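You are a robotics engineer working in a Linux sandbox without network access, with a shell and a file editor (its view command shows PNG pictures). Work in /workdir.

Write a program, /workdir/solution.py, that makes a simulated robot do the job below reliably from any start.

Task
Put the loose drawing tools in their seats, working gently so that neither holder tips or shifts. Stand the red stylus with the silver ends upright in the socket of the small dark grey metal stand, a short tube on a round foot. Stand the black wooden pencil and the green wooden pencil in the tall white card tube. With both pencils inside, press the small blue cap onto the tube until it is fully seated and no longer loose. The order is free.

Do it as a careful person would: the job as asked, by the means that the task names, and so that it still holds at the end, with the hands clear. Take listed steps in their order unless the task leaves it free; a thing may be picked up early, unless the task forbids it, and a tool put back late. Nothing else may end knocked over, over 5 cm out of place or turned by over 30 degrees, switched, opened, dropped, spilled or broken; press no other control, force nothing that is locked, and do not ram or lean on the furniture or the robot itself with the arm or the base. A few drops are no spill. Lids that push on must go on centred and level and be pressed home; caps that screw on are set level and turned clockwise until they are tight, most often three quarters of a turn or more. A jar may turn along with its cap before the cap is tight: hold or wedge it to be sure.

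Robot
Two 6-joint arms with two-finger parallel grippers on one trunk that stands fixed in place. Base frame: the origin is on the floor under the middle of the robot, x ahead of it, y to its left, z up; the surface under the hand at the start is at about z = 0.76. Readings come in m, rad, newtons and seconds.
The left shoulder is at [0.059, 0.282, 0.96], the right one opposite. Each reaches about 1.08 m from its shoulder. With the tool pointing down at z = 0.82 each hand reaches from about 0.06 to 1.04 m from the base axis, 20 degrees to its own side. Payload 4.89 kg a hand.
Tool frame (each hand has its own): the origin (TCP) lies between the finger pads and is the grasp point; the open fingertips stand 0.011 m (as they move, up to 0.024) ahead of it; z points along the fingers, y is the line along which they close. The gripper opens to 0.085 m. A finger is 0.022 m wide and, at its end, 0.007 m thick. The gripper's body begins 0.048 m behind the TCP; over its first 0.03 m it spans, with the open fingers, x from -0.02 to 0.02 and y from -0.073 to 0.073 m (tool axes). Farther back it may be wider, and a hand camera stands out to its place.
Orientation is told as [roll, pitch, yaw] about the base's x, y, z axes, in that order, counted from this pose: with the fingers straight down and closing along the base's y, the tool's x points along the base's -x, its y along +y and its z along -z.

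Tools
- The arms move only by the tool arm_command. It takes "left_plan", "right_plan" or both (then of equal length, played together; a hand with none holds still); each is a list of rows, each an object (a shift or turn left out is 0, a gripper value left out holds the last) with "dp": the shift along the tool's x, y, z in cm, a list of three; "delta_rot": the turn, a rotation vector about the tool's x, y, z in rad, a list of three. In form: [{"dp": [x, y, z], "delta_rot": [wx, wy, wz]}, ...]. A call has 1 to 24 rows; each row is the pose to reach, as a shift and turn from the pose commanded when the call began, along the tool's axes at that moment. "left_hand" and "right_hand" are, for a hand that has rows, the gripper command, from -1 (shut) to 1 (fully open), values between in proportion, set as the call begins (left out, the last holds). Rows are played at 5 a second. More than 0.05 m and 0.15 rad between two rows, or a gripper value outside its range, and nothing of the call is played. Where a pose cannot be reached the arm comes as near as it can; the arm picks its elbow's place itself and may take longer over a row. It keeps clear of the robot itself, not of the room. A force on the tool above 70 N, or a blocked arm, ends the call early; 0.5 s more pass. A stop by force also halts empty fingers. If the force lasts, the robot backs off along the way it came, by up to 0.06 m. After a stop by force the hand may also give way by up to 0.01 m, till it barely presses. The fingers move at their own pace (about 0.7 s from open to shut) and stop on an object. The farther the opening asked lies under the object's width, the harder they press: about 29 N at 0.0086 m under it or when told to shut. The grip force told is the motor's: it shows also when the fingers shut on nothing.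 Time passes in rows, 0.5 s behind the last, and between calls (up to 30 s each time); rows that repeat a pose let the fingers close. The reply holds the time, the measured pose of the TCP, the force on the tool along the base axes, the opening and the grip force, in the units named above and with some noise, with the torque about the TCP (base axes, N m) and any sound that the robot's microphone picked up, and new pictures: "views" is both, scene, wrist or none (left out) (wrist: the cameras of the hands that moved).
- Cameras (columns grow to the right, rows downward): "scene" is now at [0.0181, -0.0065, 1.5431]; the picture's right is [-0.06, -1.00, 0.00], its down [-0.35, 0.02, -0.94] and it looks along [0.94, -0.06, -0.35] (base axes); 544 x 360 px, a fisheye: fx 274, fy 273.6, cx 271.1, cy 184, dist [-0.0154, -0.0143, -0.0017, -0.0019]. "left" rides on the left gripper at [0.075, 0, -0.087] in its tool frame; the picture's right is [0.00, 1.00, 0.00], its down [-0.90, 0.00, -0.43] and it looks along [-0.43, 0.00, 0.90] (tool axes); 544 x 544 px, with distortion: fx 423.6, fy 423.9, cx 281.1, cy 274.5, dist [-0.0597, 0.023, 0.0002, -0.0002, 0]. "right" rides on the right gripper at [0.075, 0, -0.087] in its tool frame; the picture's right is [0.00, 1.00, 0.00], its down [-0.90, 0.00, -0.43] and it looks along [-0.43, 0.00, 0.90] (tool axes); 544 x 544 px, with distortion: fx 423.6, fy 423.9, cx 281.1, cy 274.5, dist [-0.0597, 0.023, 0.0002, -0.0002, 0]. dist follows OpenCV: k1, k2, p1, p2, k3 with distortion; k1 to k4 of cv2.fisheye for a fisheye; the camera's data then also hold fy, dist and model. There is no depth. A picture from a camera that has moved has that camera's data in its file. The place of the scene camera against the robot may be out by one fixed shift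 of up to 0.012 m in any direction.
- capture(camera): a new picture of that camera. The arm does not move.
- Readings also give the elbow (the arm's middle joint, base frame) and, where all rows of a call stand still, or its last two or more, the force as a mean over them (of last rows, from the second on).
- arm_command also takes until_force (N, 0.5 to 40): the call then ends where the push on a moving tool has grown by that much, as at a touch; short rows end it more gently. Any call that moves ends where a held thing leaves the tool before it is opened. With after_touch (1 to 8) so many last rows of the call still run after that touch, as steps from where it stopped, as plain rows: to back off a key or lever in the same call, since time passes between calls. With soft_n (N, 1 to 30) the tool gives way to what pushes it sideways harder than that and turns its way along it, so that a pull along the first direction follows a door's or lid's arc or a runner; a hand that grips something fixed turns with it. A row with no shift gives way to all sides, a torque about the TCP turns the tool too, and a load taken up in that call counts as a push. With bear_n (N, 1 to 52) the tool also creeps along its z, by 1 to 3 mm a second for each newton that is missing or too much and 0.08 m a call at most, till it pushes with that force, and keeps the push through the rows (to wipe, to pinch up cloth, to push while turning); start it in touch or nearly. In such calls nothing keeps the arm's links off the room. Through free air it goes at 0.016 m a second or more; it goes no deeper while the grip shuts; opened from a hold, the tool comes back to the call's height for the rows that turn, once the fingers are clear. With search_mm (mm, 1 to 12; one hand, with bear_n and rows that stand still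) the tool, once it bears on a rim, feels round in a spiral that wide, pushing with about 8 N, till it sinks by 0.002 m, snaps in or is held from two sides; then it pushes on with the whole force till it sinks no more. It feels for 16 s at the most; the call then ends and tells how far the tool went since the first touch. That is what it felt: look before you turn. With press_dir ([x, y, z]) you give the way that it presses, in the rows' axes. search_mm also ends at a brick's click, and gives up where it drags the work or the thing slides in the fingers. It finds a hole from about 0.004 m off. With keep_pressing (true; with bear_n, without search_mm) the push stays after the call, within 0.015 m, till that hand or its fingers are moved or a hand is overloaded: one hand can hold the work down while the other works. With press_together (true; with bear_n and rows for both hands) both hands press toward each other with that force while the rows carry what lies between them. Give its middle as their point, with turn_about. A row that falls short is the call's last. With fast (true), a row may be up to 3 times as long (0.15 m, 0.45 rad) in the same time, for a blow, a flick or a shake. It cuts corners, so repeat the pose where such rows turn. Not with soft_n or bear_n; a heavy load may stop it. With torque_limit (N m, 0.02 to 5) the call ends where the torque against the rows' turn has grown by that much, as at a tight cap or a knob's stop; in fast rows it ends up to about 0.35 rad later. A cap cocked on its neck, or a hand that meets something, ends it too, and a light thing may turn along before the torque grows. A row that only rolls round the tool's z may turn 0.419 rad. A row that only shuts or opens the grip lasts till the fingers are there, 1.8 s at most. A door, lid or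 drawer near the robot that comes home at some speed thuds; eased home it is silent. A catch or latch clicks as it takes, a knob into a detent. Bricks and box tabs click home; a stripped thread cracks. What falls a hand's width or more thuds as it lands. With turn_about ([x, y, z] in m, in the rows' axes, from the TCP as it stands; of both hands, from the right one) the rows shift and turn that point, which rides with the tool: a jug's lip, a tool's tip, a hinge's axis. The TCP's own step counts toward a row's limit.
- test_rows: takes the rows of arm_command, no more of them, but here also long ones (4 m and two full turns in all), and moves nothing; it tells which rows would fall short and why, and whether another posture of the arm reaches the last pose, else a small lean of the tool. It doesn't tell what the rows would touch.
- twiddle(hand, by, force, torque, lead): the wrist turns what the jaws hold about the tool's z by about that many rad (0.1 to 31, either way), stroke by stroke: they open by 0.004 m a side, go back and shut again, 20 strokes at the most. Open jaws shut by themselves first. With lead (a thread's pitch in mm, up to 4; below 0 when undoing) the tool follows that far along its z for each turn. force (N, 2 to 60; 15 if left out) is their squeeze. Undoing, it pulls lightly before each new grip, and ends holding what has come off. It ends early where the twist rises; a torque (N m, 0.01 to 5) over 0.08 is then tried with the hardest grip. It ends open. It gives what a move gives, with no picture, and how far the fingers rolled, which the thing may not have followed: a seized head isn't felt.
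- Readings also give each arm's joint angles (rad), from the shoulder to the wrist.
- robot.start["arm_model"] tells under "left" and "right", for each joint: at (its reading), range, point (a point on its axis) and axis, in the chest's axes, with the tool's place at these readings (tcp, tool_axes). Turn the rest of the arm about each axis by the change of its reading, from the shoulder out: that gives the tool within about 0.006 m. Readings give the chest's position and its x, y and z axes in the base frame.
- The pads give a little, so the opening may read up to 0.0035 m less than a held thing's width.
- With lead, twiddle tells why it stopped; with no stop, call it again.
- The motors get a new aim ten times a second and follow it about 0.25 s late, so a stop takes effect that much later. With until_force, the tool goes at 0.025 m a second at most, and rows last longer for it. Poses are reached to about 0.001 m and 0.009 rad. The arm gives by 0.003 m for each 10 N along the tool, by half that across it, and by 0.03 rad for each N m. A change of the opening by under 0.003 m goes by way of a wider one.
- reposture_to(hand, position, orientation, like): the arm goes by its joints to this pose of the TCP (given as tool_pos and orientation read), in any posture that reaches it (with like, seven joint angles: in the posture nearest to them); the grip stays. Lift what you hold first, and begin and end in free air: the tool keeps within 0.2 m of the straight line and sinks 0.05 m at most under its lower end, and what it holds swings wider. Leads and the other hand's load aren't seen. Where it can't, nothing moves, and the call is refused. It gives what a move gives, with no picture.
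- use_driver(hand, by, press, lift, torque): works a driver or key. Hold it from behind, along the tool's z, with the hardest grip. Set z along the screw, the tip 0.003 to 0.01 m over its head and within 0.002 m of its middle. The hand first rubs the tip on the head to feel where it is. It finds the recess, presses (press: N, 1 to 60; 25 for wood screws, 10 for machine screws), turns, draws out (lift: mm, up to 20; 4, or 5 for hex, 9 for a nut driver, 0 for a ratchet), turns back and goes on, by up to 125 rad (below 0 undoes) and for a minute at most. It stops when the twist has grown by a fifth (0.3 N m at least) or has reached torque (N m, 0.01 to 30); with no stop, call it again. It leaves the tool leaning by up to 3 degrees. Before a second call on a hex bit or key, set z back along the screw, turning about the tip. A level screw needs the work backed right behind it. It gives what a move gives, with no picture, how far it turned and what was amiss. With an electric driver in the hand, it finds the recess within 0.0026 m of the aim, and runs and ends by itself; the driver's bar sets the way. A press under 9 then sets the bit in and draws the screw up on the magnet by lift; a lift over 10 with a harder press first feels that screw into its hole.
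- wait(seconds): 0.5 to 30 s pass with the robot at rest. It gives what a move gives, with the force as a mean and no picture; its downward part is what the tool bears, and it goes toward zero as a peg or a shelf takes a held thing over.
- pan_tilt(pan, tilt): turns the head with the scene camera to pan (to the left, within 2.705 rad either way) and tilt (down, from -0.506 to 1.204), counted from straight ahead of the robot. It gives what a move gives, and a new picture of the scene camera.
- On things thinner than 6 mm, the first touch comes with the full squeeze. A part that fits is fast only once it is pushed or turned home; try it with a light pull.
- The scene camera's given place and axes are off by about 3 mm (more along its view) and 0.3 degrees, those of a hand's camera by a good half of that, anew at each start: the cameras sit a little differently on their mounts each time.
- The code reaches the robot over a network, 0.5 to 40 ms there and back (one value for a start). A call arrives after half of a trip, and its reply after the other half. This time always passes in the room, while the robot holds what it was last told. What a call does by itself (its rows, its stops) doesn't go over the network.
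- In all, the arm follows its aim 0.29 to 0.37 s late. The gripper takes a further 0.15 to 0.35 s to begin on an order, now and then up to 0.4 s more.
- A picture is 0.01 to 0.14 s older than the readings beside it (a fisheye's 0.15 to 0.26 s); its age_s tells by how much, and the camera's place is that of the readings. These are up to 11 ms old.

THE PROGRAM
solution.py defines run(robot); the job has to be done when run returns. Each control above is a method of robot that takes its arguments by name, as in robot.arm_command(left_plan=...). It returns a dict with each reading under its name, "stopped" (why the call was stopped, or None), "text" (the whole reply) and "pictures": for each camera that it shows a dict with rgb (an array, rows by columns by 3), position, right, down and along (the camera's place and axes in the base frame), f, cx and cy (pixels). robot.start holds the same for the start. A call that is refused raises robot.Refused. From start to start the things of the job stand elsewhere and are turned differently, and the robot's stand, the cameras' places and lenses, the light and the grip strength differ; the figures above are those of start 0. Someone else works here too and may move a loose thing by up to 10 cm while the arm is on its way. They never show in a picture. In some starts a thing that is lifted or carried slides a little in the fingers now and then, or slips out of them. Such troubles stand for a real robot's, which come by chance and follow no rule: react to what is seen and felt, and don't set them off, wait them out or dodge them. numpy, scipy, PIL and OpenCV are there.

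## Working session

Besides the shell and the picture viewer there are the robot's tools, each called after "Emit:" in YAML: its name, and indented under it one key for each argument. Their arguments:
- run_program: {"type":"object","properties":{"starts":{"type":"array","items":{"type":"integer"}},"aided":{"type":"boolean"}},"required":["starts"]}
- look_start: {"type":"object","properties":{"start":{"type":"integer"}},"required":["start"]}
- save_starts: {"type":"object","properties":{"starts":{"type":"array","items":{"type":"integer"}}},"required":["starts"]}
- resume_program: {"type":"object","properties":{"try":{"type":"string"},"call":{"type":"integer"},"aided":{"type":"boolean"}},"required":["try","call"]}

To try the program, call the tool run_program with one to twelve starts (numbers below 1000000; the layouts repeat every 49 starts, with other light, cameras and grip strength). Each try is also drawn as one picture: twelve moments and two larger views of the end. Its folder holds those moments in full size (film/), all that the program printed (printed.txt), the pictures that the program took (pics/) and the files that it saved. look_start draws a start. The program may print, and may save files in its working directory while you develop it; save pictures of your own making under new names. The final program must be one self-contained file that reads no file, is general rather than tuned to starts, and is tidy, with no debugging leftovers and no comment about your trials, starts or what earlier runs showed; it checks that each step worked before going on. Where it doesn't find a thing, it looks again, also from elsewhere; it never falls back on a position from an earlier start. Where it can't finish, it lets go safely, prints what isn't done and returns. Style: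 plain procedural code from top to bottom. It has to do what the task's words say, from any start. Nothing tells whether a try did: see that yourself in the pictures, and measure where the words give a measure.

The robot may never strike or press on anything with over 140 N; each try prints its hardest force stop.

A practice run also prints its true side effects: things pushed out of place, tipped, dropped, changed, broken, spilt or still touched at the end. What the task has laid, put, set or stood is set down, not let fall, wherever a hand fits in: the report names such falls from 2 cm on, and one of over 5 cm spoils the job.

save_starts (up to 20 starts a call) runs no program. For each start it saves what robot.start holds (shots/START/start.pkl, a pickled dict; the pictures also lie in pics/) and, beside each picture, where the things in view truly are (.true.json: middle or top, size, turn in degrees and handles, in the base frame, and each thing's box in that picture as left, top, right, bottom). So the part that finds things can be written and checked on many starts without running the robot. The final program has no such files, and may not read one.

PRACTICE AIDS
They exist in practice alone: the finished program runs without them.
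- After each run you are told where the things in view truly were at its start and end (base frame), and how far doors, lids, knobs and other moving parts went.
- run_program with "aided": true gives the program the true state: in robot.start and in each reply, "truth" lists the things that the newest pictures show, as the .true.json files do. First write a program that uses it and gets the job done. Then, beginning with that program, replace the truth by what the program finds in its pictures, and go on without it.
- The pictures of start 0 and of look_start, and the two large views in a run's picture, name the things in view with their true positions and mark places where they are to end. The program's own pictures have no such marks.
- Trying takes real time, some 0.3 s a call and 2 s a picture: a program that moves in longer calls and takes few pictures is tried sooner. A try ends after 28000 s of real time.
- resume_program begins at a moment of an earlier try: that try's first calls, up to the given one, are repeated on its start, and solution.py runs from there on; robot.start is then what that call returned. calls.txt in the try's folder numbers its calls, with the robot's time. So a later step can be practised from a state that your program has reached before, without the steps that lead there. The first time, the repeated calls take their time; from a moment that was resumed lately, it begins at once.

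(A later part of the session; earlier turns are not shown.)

```bash
cd /workdir/dev && wc -l *.py && cat p1_head.py p1b_kinds.py
```

```text
    18 cam.py
     7 ed.py
    38 exp2.py
    28 exp2run.py
    23 exp3run.py
    35 exp4run.py
    53 exp5run.py
     8 exp6run.py
    13 grid.py
    43 kin.py
    74 lib.py
    38 mot0.py
    11 off.py
   247 p1_head.py
    70 p1b_kinds.py
   202 p2_motion.py
   113 p3_camera.py
   137 p4_find.py
   158 p5_look.py
   183 p6_plan.py
   291 p7_job.py
   130 p9_debug.py
    10 sheet.py
    14 t_agree.py
    19 t_bare.py
     7 t_cache.py
     8 t_cal.py
    60 t_cal2.py
     8 t_cap.py
    32 t_col.py
    36 t_cover.py
     3 t_dip.py
    14 t_find.py
    19 t_mosaic.py
    35 t_plan.py
    21 testkin.py
    13 z.py
  2219 total
"""Put both pencils in the card tube, press its cap home and stand the stylus in its stand.

The hand cameras survey the desk and calibrate themselves on its grain. Each thing is looked at
again before it is grasped and is measured in the hand before it goes into its holder.

A pose is a pair (position, axes). A thing has a kind, a point (a rod's tip, or the middle of a
round thing's top) and an axis (toward the tip, or upward). All that is known is kept in `cell`.
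"""
from itertools import combinations, product
from types import SimpleNamespace

import cv2
import numpy as np
from scipy.spatial.transform import Rotation

UP = np.array([0.0, 0.0, 1.0])
TABLE = 0.76
CEILING = 1.6
CLUTTER_HEIGHT = 0.07

# The part of the desk that is searched, and the part that is mostly bare wood.
DESK = ((0.44, -0.64), (1.12, 0.68))
OPEN_DESK = ((0.59, -0.55), (0.97, 0.55))

# The arms: link lengths, joint limits with a margin, and the hand camera's nominal pose.
SIDE = {"left": 1.0, "right": -1.0}
OTHER = {"left": "right", "right": "left"}
ARM_BASE = np.array([0.06, 0.42, 0.96])
UPPER_ARM, FOREARM, WRIST_OFFSET, WRIST_LINK, TOOL_LINK = 0.425, 0.3922, 0.134, 0.1, 0.242
JOINT_LOW = np.array([-2.9, -1.55, 0.22, -1.05, 0.35, -3.02])
JOINT_HIGH = np.array([2.9, 1.85, 2.75, 4.65, 2.79, 3.02])
TOOL_DOWN = np.diag([-1.0, 1.0, -1.0])
CAMERA_PLACE = np.array([0.075, 0.0, -0.087])
CAMERA_LEAN = 0.4436
CAMERA_AXES = Rotation.from_euler("zy", [np.pi / 2, -CAMERA_LEAN]).as_matrix()
FULL_OPENING = 0.085
PAD_HALF_WIDTH = 0.011

# The left hand's survey (the right one's is its mirror image): the spot that the camera faces,
# its distance, and its azimuth, lean and spin in degrees.
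SURVEY = [(0.76, 0.43, 0.52, 10, 10, 0), (0.98, 0.43, 0.52, 20, 28, -10), (0.96, 0.28, 0.52, -20, 25, 20),
          (0.74, 0.15, 0.5, 0, 15, 0), (0.8, 0.14, 0.5, 40, 40, 60), (0.6, 0.3, 0.52, 10, 0, -80),
          (0.68, 0.28, 0.44, 0, 8, -150)]

# Ways to take the cap: cost, the fingers' tilt in degrees and their spin, and how far back from the
# cap's middle and under its top their lowest corner goes.
CAP_GRASPS = [(0, 0, 0, 0, 0.0036), (1, 20, 0, 0.003, 0.0046), (2, 20, np.pi, 0.003, 0.0046),
              (2.5, 36, 0, 0.001, 0.005), (4, 50, np.pi, -0.0005, 0.005)]

# The cap's way into the tube: how far the middle of its underside is from the mouth's middle toward the
# side that dips, how high over the rim, and its tilt in degrees.
CAP_WAY = [(-0.004, 0.016, 25), (-0.004, 0.0035, 25), (0.002, 0.0033, 25), (0.0018, 0.0006, 15), (0.001, -0.0015, 7),
           (0, -0.003, 0), (0, -0.0042, 0)]

# Presses on the cap, made in turn until it snaps: the spot's offset from the cap's middle and the most force.
# Those near the edge level a cap that sits cocked.
PRESSES = [((0, 0), 17), ((0, 0), 20), ((0.012, 0), 12), ((-0.006, 0.0105), 12), ((-0.006, -0.0105), 12),
           ((0, 0), 20), ((0, 0), 25)]

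HOVER = 0.07
ATTEMPTS = 6

# Forces in newtons: a touch that stands out from the sensor's noise, and what the cap's plug may take
# to enter the tube.
TOUCH = 5
PLUG_FORCE = 9


class Trouble(Exception):
    """A step did not go as it should; the text says what was seen or felt."""


# ---------------------------------------------------------------- geometry

def unit(v):
    return np.asarray(v, float) / np.linalg.norm(v)


def heading(angle):
    return np.array([np.cos(angle), np.sin(angle), 0.0])


def bearing(v):
    return np.arctan2(v[1], v[0])


def circle(count):
    """So many evenly spread angles."""
    return np.arange(count) * 2 * np.pi / count


def turn(vector):
    return Rotation.from_rotvec(vector).as_matrix()


def angle_between(a, b):
    return np.arctan2(np.linalg.norm(np.cross(a, b)), a @ b)


def turn_between(a, b):
    """The smallest turn that takes direction a to direction b."""
    axis = np.cross(a, b)
    return turn(axis / max(np.linalg.norm(axis), 1e-12) * angle_between(a, b))


def straight(start, end, step, turn_step=0.12):
    """Poses along the straight line from one pose (left out) to another."""
    shift, twist = end[0] - start[0], Rotation.from_matrix(start[1].T @ end[1]).as_rotvec()
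    count = int(np.ceil(max(np.linalg.norm(shift) / step, np.linalg.norm(twist) / turn_step, 1e-6)))
    return [(start[0] + shift * t, start[1] @ turn(twist * t)) for t in np.arange(1, count + 1) / count]


def shifted(pose, shift):
    return pose[0] + shift, pose[1]


def pose_gap(a, b):
    return np.linalg.norm(a[0] - b[0]) + 0.2 * Rotation.from_matrix(a[1].T @ b[1]).magnitude()


def make_thing(kind, point, axis, score=1.0):
    return SimpleNamespace(kind=kind, point=point, axis=axis, score=score)


def points_along(thing, count):
    return thing.point - np.linspace(0, thing.kind.length, count)[:, None] * thing.axis


def middle_of(thing):
    return points_along(thing, 3)[1]


def in_tool(pose, thing):
    """A thing in the frame of a tool at this pose; held, it is that tool's load."""
    return make_thing(thing.kind, (thing.point - pose[0]) @ pose[1], thing.axis @ pose[1])


def carried(pose, load):
    """Where a load is with the tool at this pose."""
    return make_thing(load.kind, pose[0] + pose[1] @ load.point, pose[1] @ load.axis)


def placing(load, axes, point, axis):
    """The tool pose, turned as little as may be from these axes, that gives a load this point and axis."""
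    axes = turn_between(axes @ load.axis, axis) @ axes
    return point - axes @ load.point, axes


# ---------------------------------------------------------------- the arms

def tool_axes(azimuth, tilt, spin=0.0):
    """Fingers tilted from straight down toward an azimuth; with no spin the camera trails."""
    return turn(azimuth * UP) @ turn([0, -tilt, 0]) @ TOOL_DOWN @ turn(spin * UP)


def camera_pose(target, distance, azimuth, lean, spin, dip=0.0):
    """The tool pose from which its camera sees a target along a line that leans from straight down.
    With dip, the target shows that far from the picture's middle, away from the fingers."""
    facing = tool_axes(azimuth, lean, spin)
    axes = facing @ turn([0, CAMERA_LEAN - dip, 0])
    return np.asarray(target) - distance * facing[:, 2] - axes @ CAMERA_PLACE, axes


def finger_reach(opening):
    """How far the fingertips stand ahead of the TCP at this opening."""
    return np.sqrt(0.057 ** 2 - (opening / 2 - 0.006) ** 2) - 0.033


def fingertips_at(spot, axes, opening):
    """The tool pose that puts the lowest point of the fingertips' ends round a spot."""
    edge = -PAD_HALF_WIDTH * np.round(np.clip(axes[2, 0] / 0.2, -1, 1))
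    return spot - axes @ [edge, 0, finger_reach(opening)], axes


def arm_base(hand):
    return ARM_BASE * [1, SIDE[hand], 1]


def arm_frames(hand, q):
    """Joint centres, the inward direction and the tool pose for rows of joint angles."""
    side = SIDE[hand]
    pan, lift, bend, pitch, swing, roll = np.atleast_2d(q).T[:, :, None]
    out = np.hstack([np.cos(pan), -side * np.sin(pan), 0 * pan])
    inward = side * np.cross(out, UP)
    elbow = arm_base(hand) + UPPER_ARM * (np.sin(lift) * out + np.cos(lift) * UP)
    wrist = elbow + FOREARM * (np.sin(lift + bend) * out + np.cos(lift + bend) * UP)
    slope = lift + bend - pitch
    link = np.cos(slope) * out - np.sin(slope) * UP
    knuckle = wrist + WRIST_OFFSET * inward + WRIST_LINK * link
    z = np.cos(swing) * inward - np.sin(swing) * (np.sin(slope) * out + np.cos(slope) * UP)
    x = side * np.sin(roll) * np.cross(z, link) - np.cos(roll) * link
    return SimpleNamespace(elbow=elbow, wrist=wrist, knuckle=knuckle, inward=inward, link=link,
                           tcp=knuckle + TOOL_LINK * z, axes=np.stack([x, np.cross(z, x), z], -1))


def solve_arm(hand, pose):
    """Joint angles (elbow up) that give this tool pose, or None where there are none."""
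    side, (place, axes) = SIDE[hand], pose
    x, z = axes[:, 0], axes[:, 2]
    knuckle = place - TOOL_LINK * z - arm_base(hand)
    radius = np.hypot(*knuckle[:2])
    if radius < 2 * WRIST_OFFSET:
        return None
    azimuth = bearing(knuckle) + side * np.arcsin(WRIST_OFFSET / radius)
    out, inward = heading(azimuth), heading(azimuth - side * np.pi / 2)
    slope = np.arctan2(-z @ out, -z[2])
    link = np.cos(slope) * out - np.sin(slope) * UP
    wrist = knuckle - WRIST_LINK * link
    cosine = ((wrist @ out) ** 2 + wrist[2] ** 2 - UPPER_ARM ** 2 - FOREARM ** 2) / (2 * UPPER_ARM * FOREARM)
    if abs(cosine) > 1:
        return None
    bend = np.arccos(cosine)
    lift = np.arctan2(wrist @ out, wrist[2]) - np.arctan2(FOREARM * np.sin(bend), UPPER_ARM + FOREARM * cosine)
    q = np.array([-side * azimuth, lift, bend, (lift + bend - slope + 1.33) % (2 * np.pi) - 1.33,
                  np.arccos(np.clip(z @ inward, -1, 1)), np.arctan2(side * x @ np.cross(z, link), -x @ link)])
    return q if np.all((q > JOINT_LOW) & (q < JOINT_HIGH)) else None


def postures(hand, poses):
    """Joint angles along straight lines through these poses, or None if the arm can't follow."""
    if solve_arm(hand, poses[0]) is None:
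        return None
    fine = poses[:1] + [pose for a, b in zip(poses, poses[1:]) for pose in straight(a, b, 0.04)]
    q = [solve_arm(hand, pose) for pose in fine]
    if any(posture is None for posture in q) or np.abs(np.diff(q, axis=0)).max(initial=0) > 0.6:
        return None
    return np.array(q)


def strain(q):
    """A cost that grows as postures come near a straight elbow or a joint's end."""
    q = np.atleast_2d(q)
    return np.maximum(0.4 - np.minimum(q - JOINT_LOW, JOINT_HIGH - q).min(0), 0).sum()


def pose_of(cell, hand):
    """The tool's measured pose."""
    axes = Rotation.from_euler("xyz", cell.reply[hand + "_orientation"]).as_matrix() @ TOOL_DOWN
    return np.array(cell.reply[hand + "_tool_pos"]) + cell.mounts[hand][6:], axes


def joints_of(cell, hand):
    return np.delete(cell.reply[hand + "_joint angles"], 2)


def opening_of(cell, hand):
    return cell.reply[hand + "_grip_width"]


# ---------------------------------------------------------------- what the things look like

# Paints: weights on the log of red, green and blue, scaled so that a part differs from the wood by
# about 1, and the value under which differences don't count.
PAINTS = {"dark": ((0, -1.7, 0), -9), "light": ((0, 1.7, 0), -9), "grey": ((-2.2, 1.8, 0.4), -9),
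          "green": ((-1.7, 2.3, -0.6), 0.25), "red": ((2, -2.7, 0.7), -9), "pink": ((4.5, -6.1, 1.6), -9),
          "cool": ((-0.5, 0, 0.5), -9), "blue": ((-2, 0, 2), 2.3)}


# Probes: a paint, a weight, points of an edge and the way out of the paint there. Their frame is
# (across the line of sight, toward the camera, back along the thing's axis); lengths come in mm.
def sides(paint, weight, radius, start, end, count):
    """The outline of a stretch of a cylinder."""
    return paint, weight, np.linspace((radius, 0, start), (radius, 0, end), count) / 1000, np.array([1, 0, 0])


def border(paint, weight, radius, depth, way):
    """Where a paint ends along a rod, on the way backward (1) or toward the tip (-1)."""
    return paint, weight, (np.array([[0.15, 1, 0], [0.5, 0.85, 0]]) * radius + depth * UP) / 1000, way * UP


def arc(paint, weight, radius, depth, start, end, count):
    """A piece of a circle round the axis, between angles counted from the side nearest the camera."""
    outward = np.array([heading(np.radians(90 - angle)) for angle in np.linspace(start, end, count)])
    return paint, weight, (radius * outward + depth * UP) / 1000, outward


# Kinds: marks tell a thing from others and edges place it exactly; a holder's first two edges are at its
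# mouth. A rod's body is its painted stretch; a round thing's outline is (radius, depth under its top)
# of cylinders that cover it.
def pencil_kind(name, body_marks):
    return SimpleNamespace(
        name=name, shape="rod", length=0.172, radius=0.004, body=(0.015, 0.149), opening=0.028, holder="tube",
        marks=body_marks + [sides("grey", 0.1, 3.7, 152, 160, 2), sides("pink", 0.1, 3.5, 165, 169, 2),
                            border("light", 0.1, 3.7, 149, -1), border("pink", 0.1, 3.5, 162.5, -1),
                            border("cool", 0.1, 0, 172, 1)],
        edges=[sides("any", 0.7, 3.7, 18, 146, 33), border("light", 0.15, 3.7, 149, -1),
               border("light", 0.15, 3.3, 15, 1)])


BLACK_PENCIL = pencil_kind("black pencil", [sides("grey", 0.35, 3.7, 20, 144, 12), sides("dark", 0.15, 3.7, 20, 144, 6),
                                            sides("green", -0.45, 3.7, 20, 144, 6)])
GREEN_PENCIL = pencil_kind("green pencil", [sides("green", 0.5, 3.7, 20, 144, 12)])
STYLUS = SimpleNamespace(
    name="stylus", shape="rod", length=0.121, radius=0.0045, body=(0.014, 0.087), opening=0.028, holder="stand",
    marks=[sides("red", 0.45, 4.5, 18, 76, 8), sides("grey", 0.2, 4.5, 92, 118, 4), border("red", 0.15, 4.5, 14, -1),
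           border("red", 0.15, 4.5, 87, 1), border("grey", 0.05, 0, 121, 1)],
    edges=[sides("red", 0.35, 4.5, 16, 84, 18), sides("any", 0.25, 4.5, 16, 118, 26),
           border("red", 0.2, 4.4, 14, -1), border("red", 0.2, 4.5, 87, 1)])
CAP = SimpleNamespace(
    name="cap", shape="round", length=0.01, radius=0.01725, outline=[(0.018, 0)], opening=0.046, holder="tube",
    marks=[arc("blue", 1.0, 16.8, 2, 10, 170, 7)],
    edges=[arc("sharp", 0.35, 17.25, 0.1, 92, 178, 14), arc("sharp", 0.35, 16, 9.9, 2, 70, 12),
           arc("sharp", 0.3, 14.1, 0, 92, 178, 12)])
TUBE = SimpleNamespace(
    name="tube", shape="round", length=0.2, radius=0.0185, outline=[(0.02, -0.004)], depth=0.196,
    marks=[sides("grey", 0.7, 18.5, 10, 190, 7), arc("grey", 0.15, 18.5, 199, 10, 60, 2),
           arc("grey", 0.15, 18.5, 0, 120, 170, 2)],
    edges=[arc("dark", 0.35, 16.5, 0, 10, 170, 12), arc("light", 0.35, 18.5, 0, 10, 170, 12),
           sides("grey", 0.3, 18.5, 10, 190, 10)])
STAND = SimpleNamespace(
    name="stand", shape="round", length=0.05, radius=0.024, outline=[(0.025, 0.038), (0.012, 0)], depth=0.042,
    marks=[arc("grey", 0.45, 24, 46, 20, 110, 4), sides("dark", 0.3, 10.5, 6, 24, 2),
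           arc("dark", 0.25, 7, 0, 90, 160, 2)],
    edges=[arc("dark", 0.55, 6.5, 0, 10, 170, 9), sides("dark", 0.15, 10, 4, 20, 4),
           arc("grey", 0.3, 24, 46, 10, 120, 8)])
KINDS = {kind.name: kind for kind in (TUBE, STAND, BLACK_PENCIL, GREEN_PENCIL, CAP, STYLUS)}
PENCILS = ("black pencil", "green pencil")
```

```bash
cd /workdir/dev && cat p2_motion.py p5_look.py
```

```text
# ---------------------------------------------------------------- keeping clear

def hand_balls(opening, load):
    """Balls (x, y, z, radius) in the tool frame that cover the hand: first twelve for its load, if
    there is one, then twelve for the finger pads."""
    half, reach = opening / 2, finger_reach(opening)
    balls = [] if load is None else [(*point, load.kind.radius) for point in points_along(load, 12)]
    balls += [(x, side * (half + 0.004), reach - back, 0.007)
              for side in (1, -1) for x in (0.006, -0.006) for back in (0.006, 0.018, 0.03)]
    for side in (1, -1):
        balls += [(0, side * (half + 0.013), reach - 0.046, 0.018),
                  (0, side * (0.03 + half / 2), reach - 0.064, 0.019),
                  (0, side * (0.046 + half / 5), -0.06, 0.02), (0, side * 0.022, -0.078, 0.026)]
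    balls += [(0.082, 0, -0.1, 0.024), (0.052, 0, -0.116, 0.012), (-0.044, 0, -0.094, 0.024),
              (-0.044, 0, -0.11, 0.022)]
    balls += [(0, 0, z, 0.045) for z in (-0.12, -0.15, -0.18, -0.21, -0.24, -0.265)]
    return np.array(balls)


def arm_balls(hand, q, opening, load=None):
    """Centres (one row per posture) and radii of balls that cover a whole arm, hand first."""
    arm, balls = arm_frames(hand, q), hand_balls(opening, load)
    centres, radii = [arm.tcp[:, None] + np.einsum("nij,kj->nki", arm.axes, balls[:, :3])], [balls[:, 3]]
    aside = WRIST_OFFSET * arm.inward
    for start, end, radius, count in ((arm.knuckle, arm.wrist + aside - 0.02 * arm.link, 0.045, 4),
                                      (arm.wrist + aside, arm.wrist - 0.02 * arm.inward, 0.048, 5),
                                      (arm.wrist, arm.elbow, 0.052, 10), (arm.elbow, arm.elbow + aside, 0.07, 3),
                                      (arm.elbow + aside, arm_base(hand) + aside, 0.063, 8)):
        centres.append(start[:, None] + np.linspace(0, 1, count)[:, None] * (end - start)[:, None])
        radii.append(np.full(count, radius))
    return np.concatenate(centres, 1), np.concatenate(radii)


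def distance_to(thing, points):
    """How far points are from a thing and from what is under it."""
    if thing.kind.shape == "rod":
        posts = np.array([(x, y, 0.006, z + 0.005) for x, y, z in points_along(thing, 14)])
    else:
        posts = np.array([(*thing.point[:2], radius, thing.point[2] - depth) for radius, depth in thing.kind.outline])
    x, y, z = np.moveaxis(points[..., None], -2, 0)
    across = np.maximum(np.hypot(x - posts[:, 0], y - posts[:, 1]) - posts[:, 2], 0)
    return np.hypot(across, np.maximum(z - posts[:, 3], 0)).min(-1)


def distance_to_clutter(cell, points):
    """How far points are from the desk's other things, which count as all of one height."""
    index = np.clip(np.round((points[..., :2] - DESK[0]) / 0.001).astype(int), 0, np.array(cell.room.shape) - 1)
    across = cell.room[index[..., 0], index[..., 1]] + np.maximum(DESK[0][0] - points[..., 0], 0)
    return np.hypot(across, np.maximum(points[..., 2] - TABLE - cell.clutter_height, 0))


def clearance(cell, hand, q, opening, load=None, meets=()):
    """For each of these postures, the smallest gap between an arm and its surroundings. Where the
    pads and their load are to meet named things, their gaps to those and to the desk don't count."""
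    centres, radii = arm_balls(hand, q, opening, load)
    working = 0 if not meets else 12 if load is None else 24
    gaps = np.minimum(distance_to_clutter(cell, centres), centres[..., 2] - TABLE)
    gaps[:, :working] = np.inf
    for name, thing in cell.things.items():
        first = working if name in meets else 0
        gaps[:, first:] = np.minimum(gaps[:, first:], distance_to(thing, centres[:, first:]))
    return (np.minimum(gaps, CEILING - centres[..., 2]) - radii).min(1)


def arm_gap(cell, hand, q, opening, load=None):
    """For each of these postures, the smallest gap between an arm and the other arm as it stands."""
    other = OTHER[hand]
    centres, radii = arm_balls(hand, q, opening, load)
    (fixed,), fixed_radii = arm_balls(other, joints_of(cell, other), opening_of(cell, other), cell.load[other])
    squares = (centres ** 2).sum(-1)[..., None] + (fixed ** 2).sum(-1) - 2 * centres @ fixed.T
    return (np.sqrt(np.maximum(squares, 0)) - radii[:, None] - fixed_radii).min((1, 2))


def route(cell, hand, goal, opening):
    """The best of a fan of ways through joint space that raise or draw in the arm at either end: short,
    well clear of everything and with any load over the desk. None if none of them is clear."""
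    start, load = joints_of(cell, hand), cell.load[hand]
    rise, fold = np.array([0, -1, 0, -1, 0, 0]), np.array([0, -1, 1, 0, 0, 0])
    lifts = [a * rise + b * fold for a, b in ((0, 0), (0.15, 0), (0.3, 0), (0.5, 0), (0.2, 0.3), (0.15, 0.6))]
    ways = [np.vstack([start, np.clip([start + a, goal + b], JOINT_LOW - 0.03, JOINT_HIGH + 0.03), goal])
            for a in lifts for b in lifts]
    lengths = [np.linalg.norm(np.diff(way, axis=0), axis=1).sum() for way in ways]
    best, best_cost = None, np.inf
    for index in np.argsort(lengths):
        way, length = ways[index], lengths[index]
        if length >= best_cost:
            break
        q = np.vstack([np.linspace(a, b, int(np.abs(b - a).max() / 0.04) + 2) for a, b in zip(way, way[1:])])
        gaps = np.minimum(clearance(cell, hand, q, opening, load), arm_gap(cell, hand, q, opening, load) - 0.02)
        risk = np.maximum(1 - gaps / 0.1, 0) ** 2
        if load is not None:
            arm = arm_frames(hand, q)
            risk += np.clip((cell.desk_edge + 0.05 - (arm.tcp + arm.axes @ middle_of(load))[:, 0]) / 0.3, 0, 0.3)
        cost = length + 12 * risk[1:] @ np.linalg.norm(np.diff(q, axis=0), axis=1)
        if gaps.min() > min(0.006, gaps[0] - 0.002) and cost < best_cost:
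            best, best_cost = q, cost
    return best


# ---------------------------------------------------------------- moving

def play(cell, hand, poses, opening=None, **limits):
    """Command these poses as rows. Returns why the motion was stopped, or None."""
    if opening is not None:
        limits[hand + "_hand"] = 2 * opening / FULL_OPENING - 1
    for first in range(0, len(poses), 24):
        part, (place, axes) = poses[first:first + 24], cell.aim[hand]
        rows = [{"dp": (100 * axes.T @ (p - place)).tolist(),
                 "delta_rot": Rotation.from_matrix(axes.T @ r).as_rotvec().tolist()} for p, r in part]
        cell.reply = cell.robot.arm_command(**{hand + "_plan": rows}, **limits)
        cell.snapped |= "snap" in str(cell.reply.get("heard"))
        now = pose_of(cell, hand)
        if "now the measured one" in str(cell.reply["stopped"]):
            cell.aim = {each: pose_of(cell, each) for each in SIDE}
            return cell.reply["stopped"]
        if cell.reply["stopped"]:
            way = [cell.aim[hand]] + part
            way = way[:1] + [pose for a, b in zip(way, way[1:]) for pose in straight(a, b, 0.0005, 0.005)]
            cell.aim[hand] = min(way, key=lambda pose: pose_gap(pose, now))
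            return cell.reply["stopped"]
        cell.aim[hand] = part[-1]
        if pose_gap(part[-1], now) > 0.025:
            return "the arm fell short"
    return None


def paced(poses, step):
    """Rows picked from a finely spaced way: at most a step apart, and easing out at the end."""
    places, axes = np.array([pose[0] for pose in poses]), np.array([pose[1] for pose in poses])
    turns = Rotation.from_matrix(axes[:-1].transpose(0, 2, 1) @ axes[1:]).as_rotvec()
    effort = np.maximum(np.linalg.norm(np.diff(places, axis=0), axis=1) / step,
                        np.linalg.norm(turns, axis=1) / min(20 * step, 0.13))
    progress = np.concatenate([[0], np.cumsum(effort + 1e-9)])
    tail = [0, 0.03, 0.12, 0.35, 0.8] if step > 0.002 else [0]
    rows = []
    for left in np.concatenate([tail, np.arange(tail[-1] + 0.9, progress[-1])])[::-1]:
        if left < progress[-1]:
            at = np.interp(progress[-1] - left, progress, np.arange(len(poses)))
            i = min(int(at), len(poses) - 2)
            rows.append((places[i] + (at - i) * (places[i + 1] - places[i]), axes[i] @ turn((at - i) * turns[i])))
    return rows


def glide(cell, hand, goal, step=0.025, **limits):
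    """Move the tool in a straight line. Returns why it was stopped, or None."""
    return play(cell, hand, paced([cell.aim[hand]] + straight(cell.aim[hand], goal, 0.02), step), **limits)


def travel(cell, hand, goal, opening=None, may_ask=True):
    """Move the tool to a pose by a clear way; the other arm makes room if it must."""
    posture, width = solve_arm(hand, goal), max(opening or 0, opening_of(cell, hand))
    if posture is None:
        raise Trouble(f"the {hand} arm can't reach where it is to go")
    if may_ask and cell.load[OTHER[hand]] is None:
        way = np.linspace(joints_of(cell, hand), posture, 20)
        if arm_gap(cell, hand, way, width, cell.load[hand]).min() < 0.08:
            park(cell, OTHER[hand])
    way = route(cell, hand, posture, width)
    if way is None:
        raise Trouble(f"there is no clear way for the {hand} arm")
    arm = arm_frames(hand, way)
    stopped = play(cell, hand, paced([cell.aim[hand]] + list(zip(arm.tcp, arm.axes))[1:], 0.04), opening)
    if stopped:
        raise Trouble(f"the {hand} arm was stopped on its way ({stopped.partition(';')[0]})")
    if pose_gap(goal, pose_of(cell, hand)) > 0.006:
        play(cell, hand, [goal] * 2)
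        cell.aim[hand] = pose_of(cell, hand)
        glide(cell, hand, goal)


def park(cell, hand):
    rest = np.array([0.42, 0.7 * SIDE[hand], 1.2]), tool_axes(0.6 * SIDE[hand], 0)
    if pose_gap(cell.aim[hand], rest) > 0.01:
        travel(cell, hand, rest, may_ask=False)


def set_fingers(cell, hand, opening):
    """Move the fingers and wait until they stand still."""
    play(cell, hand, [cell.aim[hand]] * 5, opening)
    for _ in range(3):
        before = opening_of(cell, hand)
        play(cell, hand, [cell.aim[hand]])
        if abs(opening_of(cell, hand) - before) < 0.0008:
            break


def trim(cell, hand, pose, point, tolerance):
    """Nudge the tool until a point that rides on it reads where it would be at this pose."""
    for _ in range(5):
        place, axes = pose_of(cell, hand)
        error = pose[0] + pose[1] @ point - place - axes @ point
        if np.all(np.abs(error) <= tolerance):
            return
        play(cell, hand, [shifted(cell.aim[hand], np.clip(0.8 * error, -0.004, 0.004))])


def trimmed(cell, hand, before, after):
    """The aim that takes the tool from where it now is, as if that were one pose, to another."""
    place, axes = cell.aim[hand]
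    return after[0] + place - before[0], after[1] @ before[1].T @ axes


# ---------------------------------------------------------------- looking

def take_view(cell, hand):
    picture = cell.robot.capture(camera=hand)["pictures"][hand]
    return make_view(picture, hand, opening_of(cell, hand), cell.mounts[hand], cell.wood[hand])


def viewpoints(cell, target, distance, leans, hands, along):
    """Places for a camera, as (hand, pose), the handiest first: at this distance rather than farther
    off, with the earlier leans rather than the later, and looking along a line if one is given."""
    options = []
    for hand, azimuth, (rank, lean), spin, dip, farther in product(hands, circle(18), enumerate(leans), (0, np.pi),
                                                                   (0.1, 0.35), (0, 0.06, 0.12, 0.2)):
        askew = 0 if along is None else abs(np.cross(heading(azimuth), along)[2])
        pose = camera_pose(target, distance + farther, azimuth, lean, spin, dip if along is None else dip - 0.2)
        q = solve_arm(hand, pose) if askew < 0.9 else None
        if q is not None:
            way = np.linalg.norm(q - joints_of(cell, hand))
            cost = 0.3 * way + 3 * strain(q) + 0.7 * rank + 4 * askew ** 2 + dip + 15 * farther
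            options.append((cost, hand, pose, q))
    for _, hand, pose, q in sorted(options, key=lambda option: option[0]):
        if clearance(cell, hand, q, FULL_OPENING)[0] > 0.02:
            if cell.load[OTHER[hand]] is None or arm_gap(cell, hand, q, FULL_OPENING)[0] > 0.06:
                yield hand, pose


def looks(cell, target, distance, leans, hands=tuple(SIDE), along=None):
    """Views of a target from up to three different places, each taken when it is asked for."""
    used = []
    for hand, pose in viewpoints(cell, target, distance, np.radians(leans), hands, along):
        camera = pose[0] + pose[1] @ CAMERA_PLACE
        if all(np.linalg.norm(camera - earlier) > 0.15 * distance for earlier in used):
            used.append(camera)
            travel(cell, hand, pose, FULL_OPENING)
            if opening_of(cell, hand) < FULL_OPENING - 0.003:
                set_fingers(cell, hand, FULL_OPENING)
            yield take_view(cell, hand)
            if len(used) == 3:
                return


def survey(cell):
    """Look over the whole desk with both hands. The first survey also calibrates the cameras."""
    views = []
    for hand, side in SIDE.items():
        park(cell, OTHER[hand])
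        if opening_of(cell, hand) < FULL_OPENING - 0.003:
            set_fingers(cell, hand, FULL_OPENING)
        for x, y, distance, azimuth, lean, spin in SURVEY:
            angles = np.radians([side * azimuth, lean, side * spin])
            travel(cell, hand, camera_pose((x, side * y, TABLE), distance, *angles))
            views.append(take_view(cell, hand))
    if not cell.calibrated:
        cell.wood = {hand: np.median([wood_colour(view) for view in views if view.hand == hand], 0) for hand in SIDE}
        for view in views:
            view.colours -= cell.wood[view.hand]
        cell.mounts, cell.calibrated = calibrate(views), True
        cell.aim = {hand: shifted(cell.aim[hand], cell.mounts[hand][6:]) for hand in SIDE}
    for name in ("tube", "stand"):
        holder = find(views, KINDS[name], DESK, least=0.35)
        note(cell, name, holder)
        if holder is not None:
            for view, (radius, depth) in product(views, holder.kind.outline):
                ring = holder.point + (radius + 0.002) * np.array([heading(angle) for angle in circle(12)])
                blank(view, np.vstack([ring - depth * UP, ring - holder.kind.length * UP]))
    desk = mosaic(views)
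    for name in (*PENCILS, "cap", "stylus"):
        if name not in cell.seated:
            note(cell, name, find([desk], KINDS[name], DESK))
    map_desk(cell, desk)


def note(cell, name, thing):
    """Keep where a thing is, or with None that its place isn't known."""
    cell.things.pop(name, None)
    if thing is not None:
        cell.things[name], cell.last_seen[name] = thing, middle_of(thing)


def map_desk(cell, desk):
    """From a mosaic: the desk's near edge, and for each spot the distance to anything else on it."""
    colours = blurred(desk.colours, 2.5)
    bare = np.uint8(np.isfinite(desk.colours[..., 0]) & (paint(colours, "grey") < 0.45) & (colours[..., 0] > -0.45))
    edge = np.argmax(bare.mean(1) > 0.8)
    bare[:edge + 10] = 1
    for thing in cell.things.values():
        ends = np.round(pixels(desk, points_along(thing, 2))).astype(int).tolist()
        cv2.line(bare, *ends, 1, 110 if thing.kind is TUBE else round(2000 * thing.kind.radius) + 24)
    _, labels, stats, _ = cv2.connectedComponentsWithStats(1 - bare)
    bare[stats[labels, cv2.CC_STAT_AREA] < 350] = 1
    cell.room = 0.001 * cv2.distanceTransform(bare, cv2.DIST_L2, 5)
    cell.desk_edge, cell.clutter_height = DESK[0][0] + 0.001 * edge, CLUTTER_HEIGHT


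def seek(cell, name):
    """Make sure that a thing's place is known: look where it was last, then over the whole desk."""
    if name not in cell.things and name in cell.last_seen:
        spot = cell.last_seen[name] * [1, 1, 0] + TABLE * UP
        for view, _ in zip(looks(cell, spot, 0.42, (20, 35, 50)), range(2)):
            note(cell, name, find([view], KINDS[name], around(spot, 0.25), least=0.55))
            if name in cell.things:
                break
    if name not in cell.things:
        survey(cell)
    if name not in cell.things:
        cell.last_seen.pop(name, None)
        raise Trouble(f"the {name} is nowhere to be seen on the desk")
    return cell.things[name]


def see_holder(cell, name, view):
    """Find a holder in a close view. Returns it, or None if the view doesn't show it."""
    holder = cell.things[name]
    seen = find([view], holder.kind, around(holder.point, 0.13), least=0.3)
    if seen is not None:
        note(cell, name, seen)
    return seen


def pencil_is_in(cell, name):
    """Whether a look into the tube shows one eraser more than those of the other pencils in it."""
    wanted = 1 + sum(other in cell.seated for other in PENCILS if other != name)
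    tube = seek(cell, "tube")
    for view in looks(cell, tube.point, 0.17, (0, 6, 12, 18, 24)):
        rim = fit_mouth(view, tube)
        if rim.score > 0.2:
            cell.erasers = find_erasers(view, rim)
            if len(cell.erasers) >= wanted:
                return True
    return False


def cap_is_on(cell, name):
    """Whether a look shows the cap on the tube. If so, its middle is taken for that of the tube."""
    tube = seek(cell, "tube")
    for view in looks(cell, tube.point, 0.17, (6, 14, 22, 30)):
        cap = search([view], CAP.marks, make_thing(CAP, tube.point + 0.005 * UP, UP), np.eye(6)[:2] * 0.001, [15, 15], 0.002)
        if cap.score > 0.45:
            cap = polish([view], CAP.marks, cap, np.eye(3)[:2], [], 0.0007)
            note(cell, "tube", make_thing(TUBE, cap.point - 0.005 * UP, UP))
            return True
    return False


def stylus_stands(cell, name):
    """Whether a look shows the stylus upright and down in the stand's socket."""
    stand = seek(cell, "stand")
    for view in looks(cell, stand.point + 0.02 * UP, 0.26, (55, 45, 65)):
        stylus = make_thing(STYLUS, stand.point - STAND.depth * UP, -UP)
        aside, still = unit(np.cross(UP, stand.point - view.place)), np.zeros(3)
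        moves = [(0.001 * aside, still), (still, 0.012 * aside), (0.001 * UP, still)]
        stylus = search([view], STYLUS.edges, stylus, moves, [4, 14, 14], 0.001)
        if stylus.score > 0.3 and stylus.point[2] < stand.point[2] - STAND.depth + 0.008:
            note(cell, name, stylus)
            return True
    return False
```

```bash
cd /workdir/dev && cat p6_plan.py
```

```text
# ---------------------------------------------------------------- planning

def effort(cell, hand, poses, opening, load, meets):
    """The cost of a straight move through these poses, the first of them in free air; infinite
    where the arm can't make it or would touch something."""
    q = postures(hand, poses)
    if q is None:
        return np.inf
    gap = min(clearance(cell, hand, q, opening, load, meets).min(), clearance(cell, hand, q[0], opening, load)[0] - 0.008)
    return np.inf if gap < 0.003 else 3 * strain(q) + 100 * max(0.02 - gap, 0)


def rod_grasp(rod, from_tip, tilt, spin, yaw=0.0):
    spot = (rod.point - from_tip * rod.axis) * [1, 1, 0] + (TABLE + 0.0009) * UP
    return fingertips_at(spot, tool_axes(bearing(rod.axis) + yaw, np.radians(tilt), spin), 2 * rod.kind.radius)


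def seating_grasps(thing):
    """Grasps (cost, pose) from which a thing can go into its holder. A pencil is taken by the eraser,
    so that it can be lowered deep into the tube; the cap by the flange, with its plug free."""
    if thing.kind is CAP:
        return [(cost, fingertips_at(thing.point - back * heading(azimuth) - depth * UP,
                                     tool_axes(azimuth, np.radians(tilt), spin), 2 * CAP.radius))
                for azimuth in circle(18) for cost, tilt, spin, back, depth in CAP_GRASPS]
    from_tip, tilt = (0.066, 45) if thing.kind is STYLUS else (0.167, 0)
    return [(10 * abs(yaw), rod_grasp(thing, from_tip, tilt, np.pi, yaw)) for yaw in (0, 0.13, -0.13)]


def carrying_grasps(rod):
    """Grasps (cost, pose) anywhere along a rod, only good for moving it on the table."""
    return [(abs(tilt) / 30 + 4 * abs(share - 0.5) + 4 * abs(yaw), rod_grasp(rod, share * rod.kind.length, tilt, spin, yaw))
            for share, tilt, spin, yaw in product((0.52, 0.33, 0.68, 0.17, 0.9), (0, 20, -20, 40, -40, 55, -55),
                                                  (0, np.pi), (0, 0.45, -0.45))]


def grips(cell, name, thing, grasps):
    """Those of these grasps that a hand can make, the best first."""
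    found = []
    for hand, (cost, pose) in product(SIDE, grasps):
        cost += effort(cell, hand, [shifted(pose, HOVER * UP), pose], thing.kind.opening, None, [name])
        if cost < np.inf:
            found.append(SimpleNamespace(hand=hand, pose=pose, load=in_tool(pose, thing), cost=cost))
    return sorted(found, key=lambda grip: grip.cost)


def between_pads(load):
    """A load as the closing pads leave it: in the plane between them."""
    return make_thing(load.kind, load.point * [1, 0, 1], unit(load.axis * [1, 0, 1]))


def cap_pose(load, axes, rim, low, aside, height, tilt):
    """The tool pose with the cap dipped toward a direction and the middle of its underside so far
    that way from the middle of the tube's rim and so high over it."""
    axes = turn(np.radians(tilt) * np.cross(UP, low)) @ turn_between(axes @ load.axis, UP) @ axes
    return rim + aside * low + height * UP - axes @ points_along(load, 2)[1], axes


def seat_poses(load, holder, axes):
    """The tool's poses, near these axes, over a holder and down in it."""
    if load.kind is CAP:
        axes = turn_between(axes @ load.axis, UP) @ axes
        low = unit(axes[:, 0] * [1, 1, 0]) * (-1 if axes[2, 0] > 0.17 else 1)
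        return [cap_pose(load, axes, holder.point, low, *step) for step in ((-0.025, 0.05, 0), (0, 0.004, 25), (0, 0, 0))]
    over = placing(load, axes, holder.point + (0.018 if load.kind is STYLUS else 0.03) * UP, -UP)
    pads = np.array([(x, 0, z) for x in (PAD_HALF_WIDTH, -PAD_HALF_WIDTH) for z in (finger_reach(0), -0.012)])
    pad_room = (over[0] + pads @ over[1].T)[:, 2].min() - holder.point[2] - 0.002
    tip_room = carried(over, load).point[2] - holder.point[2] + holder.kind.depth + 0.003
    return [over, shifted(over, -min(pad_room, tip_room) * UP)]


def plan_seat(cell, name, hand, load):
    """The best way to bring a load to its holder: (cost, poses). A rod is best turned so that the
    other hand can see it from the side."""
    holder, upright = cell.things[load.kind.holder], UP if load.kind is CAP else -UP
    level = turn_between(TOOL_DOWN @ load.axis, upright) @ TOOL_DOWN
    sight = unit((holder.point - arm_base(OTHER[hand])) * [1, 1, 0])
    best = np.inf, None
    for azimuth in circle(24):
        poses = seat_poses(load, holder, turn(azimuth * UP) @ level)
        cost = effort(cell, hand, poses, 2 * load.kind.radius + 0.01, load, [name, load.kind.holder])
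        if cost < np.inf:
            cost += 0.3 * np.linalg.norm(solve_arm(hand, poses[0])[3:] - [1.8, 1.57, 0])
            cost += 0 if load.kind is CAP else 1.5 * (1 - abs(poses[0][1][:, 1] @ sight))
            best = min(best, (cost, poses), key=lambda option: option[0])
    return best


def plan_press(cell, spot):
    """A hand and its pose with an edge of the shut fingertips at a spot in the tube's mouth."""
    best = np.inf, None, None
    for hand, azimuth, tilt, spin in product(SIDE, circle(12), np.radians([30, 42]), (0, np.pi)):
        pose = fingertips_at(spot, tool_axes(azimuth, tilt, spin), 0)
        cost = effort(cell, hand, [shifted(pose, HOVER * UP), pose], 0, None, ["tube"])
        if cost < np.inf:
            cost += 4 * tilt + 0.3 * np.linalg.norm(solve_arm(hand, pose) - joints_of(cell, hand))
            best = min(best, (cost, hand, pose), key=lambda option: option[0])
    if best[0] == np.inf:
        raise Trouble("no hand can press on the cap")
    return best[1:]


def direct_grip(cell, name, thing, costs):
    """The best grip by which one hand can both take a thing from this pose and seat it, or None.
    The cost of seating is kept in `costs` for each hand and way of holding."""
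    options = grips(cell, name, thing, seating_grasps(thing))
    for grip in options:
        load = between_pads(grip.load)
        way = grip.hand, round(load.axis[0], 1)
        if way not in costs:
            costs[way] = plan_seat(cell, name, grip.hand, load)[0]
        grip.cost += costs[way]
    return min((grip for grip in options if grip.cost < np.inf), key=lambda grip: grip.cost, default=None)


def free_places(cell, name):
    """Poses in which a thing could lie on the desk, the roomiest first."""
    kind, places = KINDS[name], []
    others = [thing for other, thing in cell.things.items() if other != name]
    area = (cell.desk_edge + 0.06, -0.45), (0.92, 0.5)
    for middle in level_grid(area, TABLE + kind.radius, 0.05).reshape(-1, 3):
        if kind is CAP:
            things = [make_thing(kind, middle * [1, 1, 0] + (TABLE + kind.length) * UP, UP)]
        else:
            things = [make_thing(kind, middle + kind.length / 2 * heading(a), heading(a)) for a in circle(8)]
        for thing in things:
            points = points_along(thing, 5)
            room = np.min([distance_to_clutter(cell, points), points[:, 0] - cell.desk_edge]
                          + [distance_to(other, points) - 0.04 * (other.kind is TUBE) for other in others])
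            if room > 0.035:
                places.append((np.linalg.norm(middle[:2] - [0.7, 0]) - 4 * min(room, 0.09), thing))
    return [thing for _, thing in sorted(places, key=lambda place: place[0])]


def laying_pose(cell, hand, axes, load, place):
    """The cost and the tool pose of laying a load at a place, from these axes turned about the vertical."""
    swings = circle(8) if place.kind is CAP else [bearing(place.axis) - bearing(axes @ load.axis)]
    poses = [placing(load, turn(swing * UP) @ axes, place.point, place.axis) for swing in swings]
    costs = [effort(cell, hand, [shifted(pose, HOVER * UP), pose], load.kind.opening, load, [load.kind.name])
             for pose in poses]
    return min(costs), poses[np.argmin(costs)]


def plan_putting_down(cell, hand):
    """A tool pose that lays what a hand holds on a free part of the desk, and to which there is a way."""
    load = cell.load[hand]
    for limit, place in product((1, np.inf), free_places(cell, load.kind.name)):
        cost, pose = laying_pose(cell, hand, cell.grip.pose[1], load, place)
        if cost < limit and route(cell, hand, solve_arm(hand, shifted(pose, HOVER * UP)), load.kind.opening) is not None:
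            return pose
    raise Trouble(f"there is no free place for the {load.kind.name}")


def plan_turning(cell, cap):
    """A flat grip on an upturned cap, and a tool pose that leans the other way and holds the cap just
    over the table, so far round that it tips onto its plug. Both are None if there are none."""
    spot, tilt = cap.point - 0.0085 * UP, np.radians(59)
    grasps = [(0, fingertips_at(spot + 0.003 * heading(azimuth), tool_axes(azimuth, tilt, np.pi), 2 * CAP.radius))
              for azimuth in circle(18)]
    for place, grip in product(free_places(cell, "cap")[:20], grips(cell, "cap", cap, grasps)[:4]):
        middle = place.point + 0.022 * UP
        poses = [(middle - axes @ middle_of(grip.load), axes) for axes in (tool_axes(a, tilt) for a in circle(12))]
        costs = [effort(cell, grip.hand, [shifted(pose, HOVER * UP), pose], CAP.opening, grip.load, ["cap"])
                 for pose in poses]
        if min(costs) < np.inf:
            return grip, poses[np.argmin(costs)]
    return None, None


def plan_laying(cell, name, options, costs):
    """One of these grips and a tool pose that lays the thing where it can be taken for seating."""
    found = []
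    for place in free_places(cell, name):
        onward = direct_grip(cell, name, place, costs)
        for grip in options if onward else []:
            cost, pose = laying_pose(cell, grip.hand, grip.pose[1], grip.load, place)
            if cost < np.inf:
                found.append((cost + grip.cost + onward.cost + 0.02 * len(found), grip, pose))
                break
        if len(found) == 12:
            break
    return min(found, key=lambda option: option[0])[1:] if found else (None, None)
```

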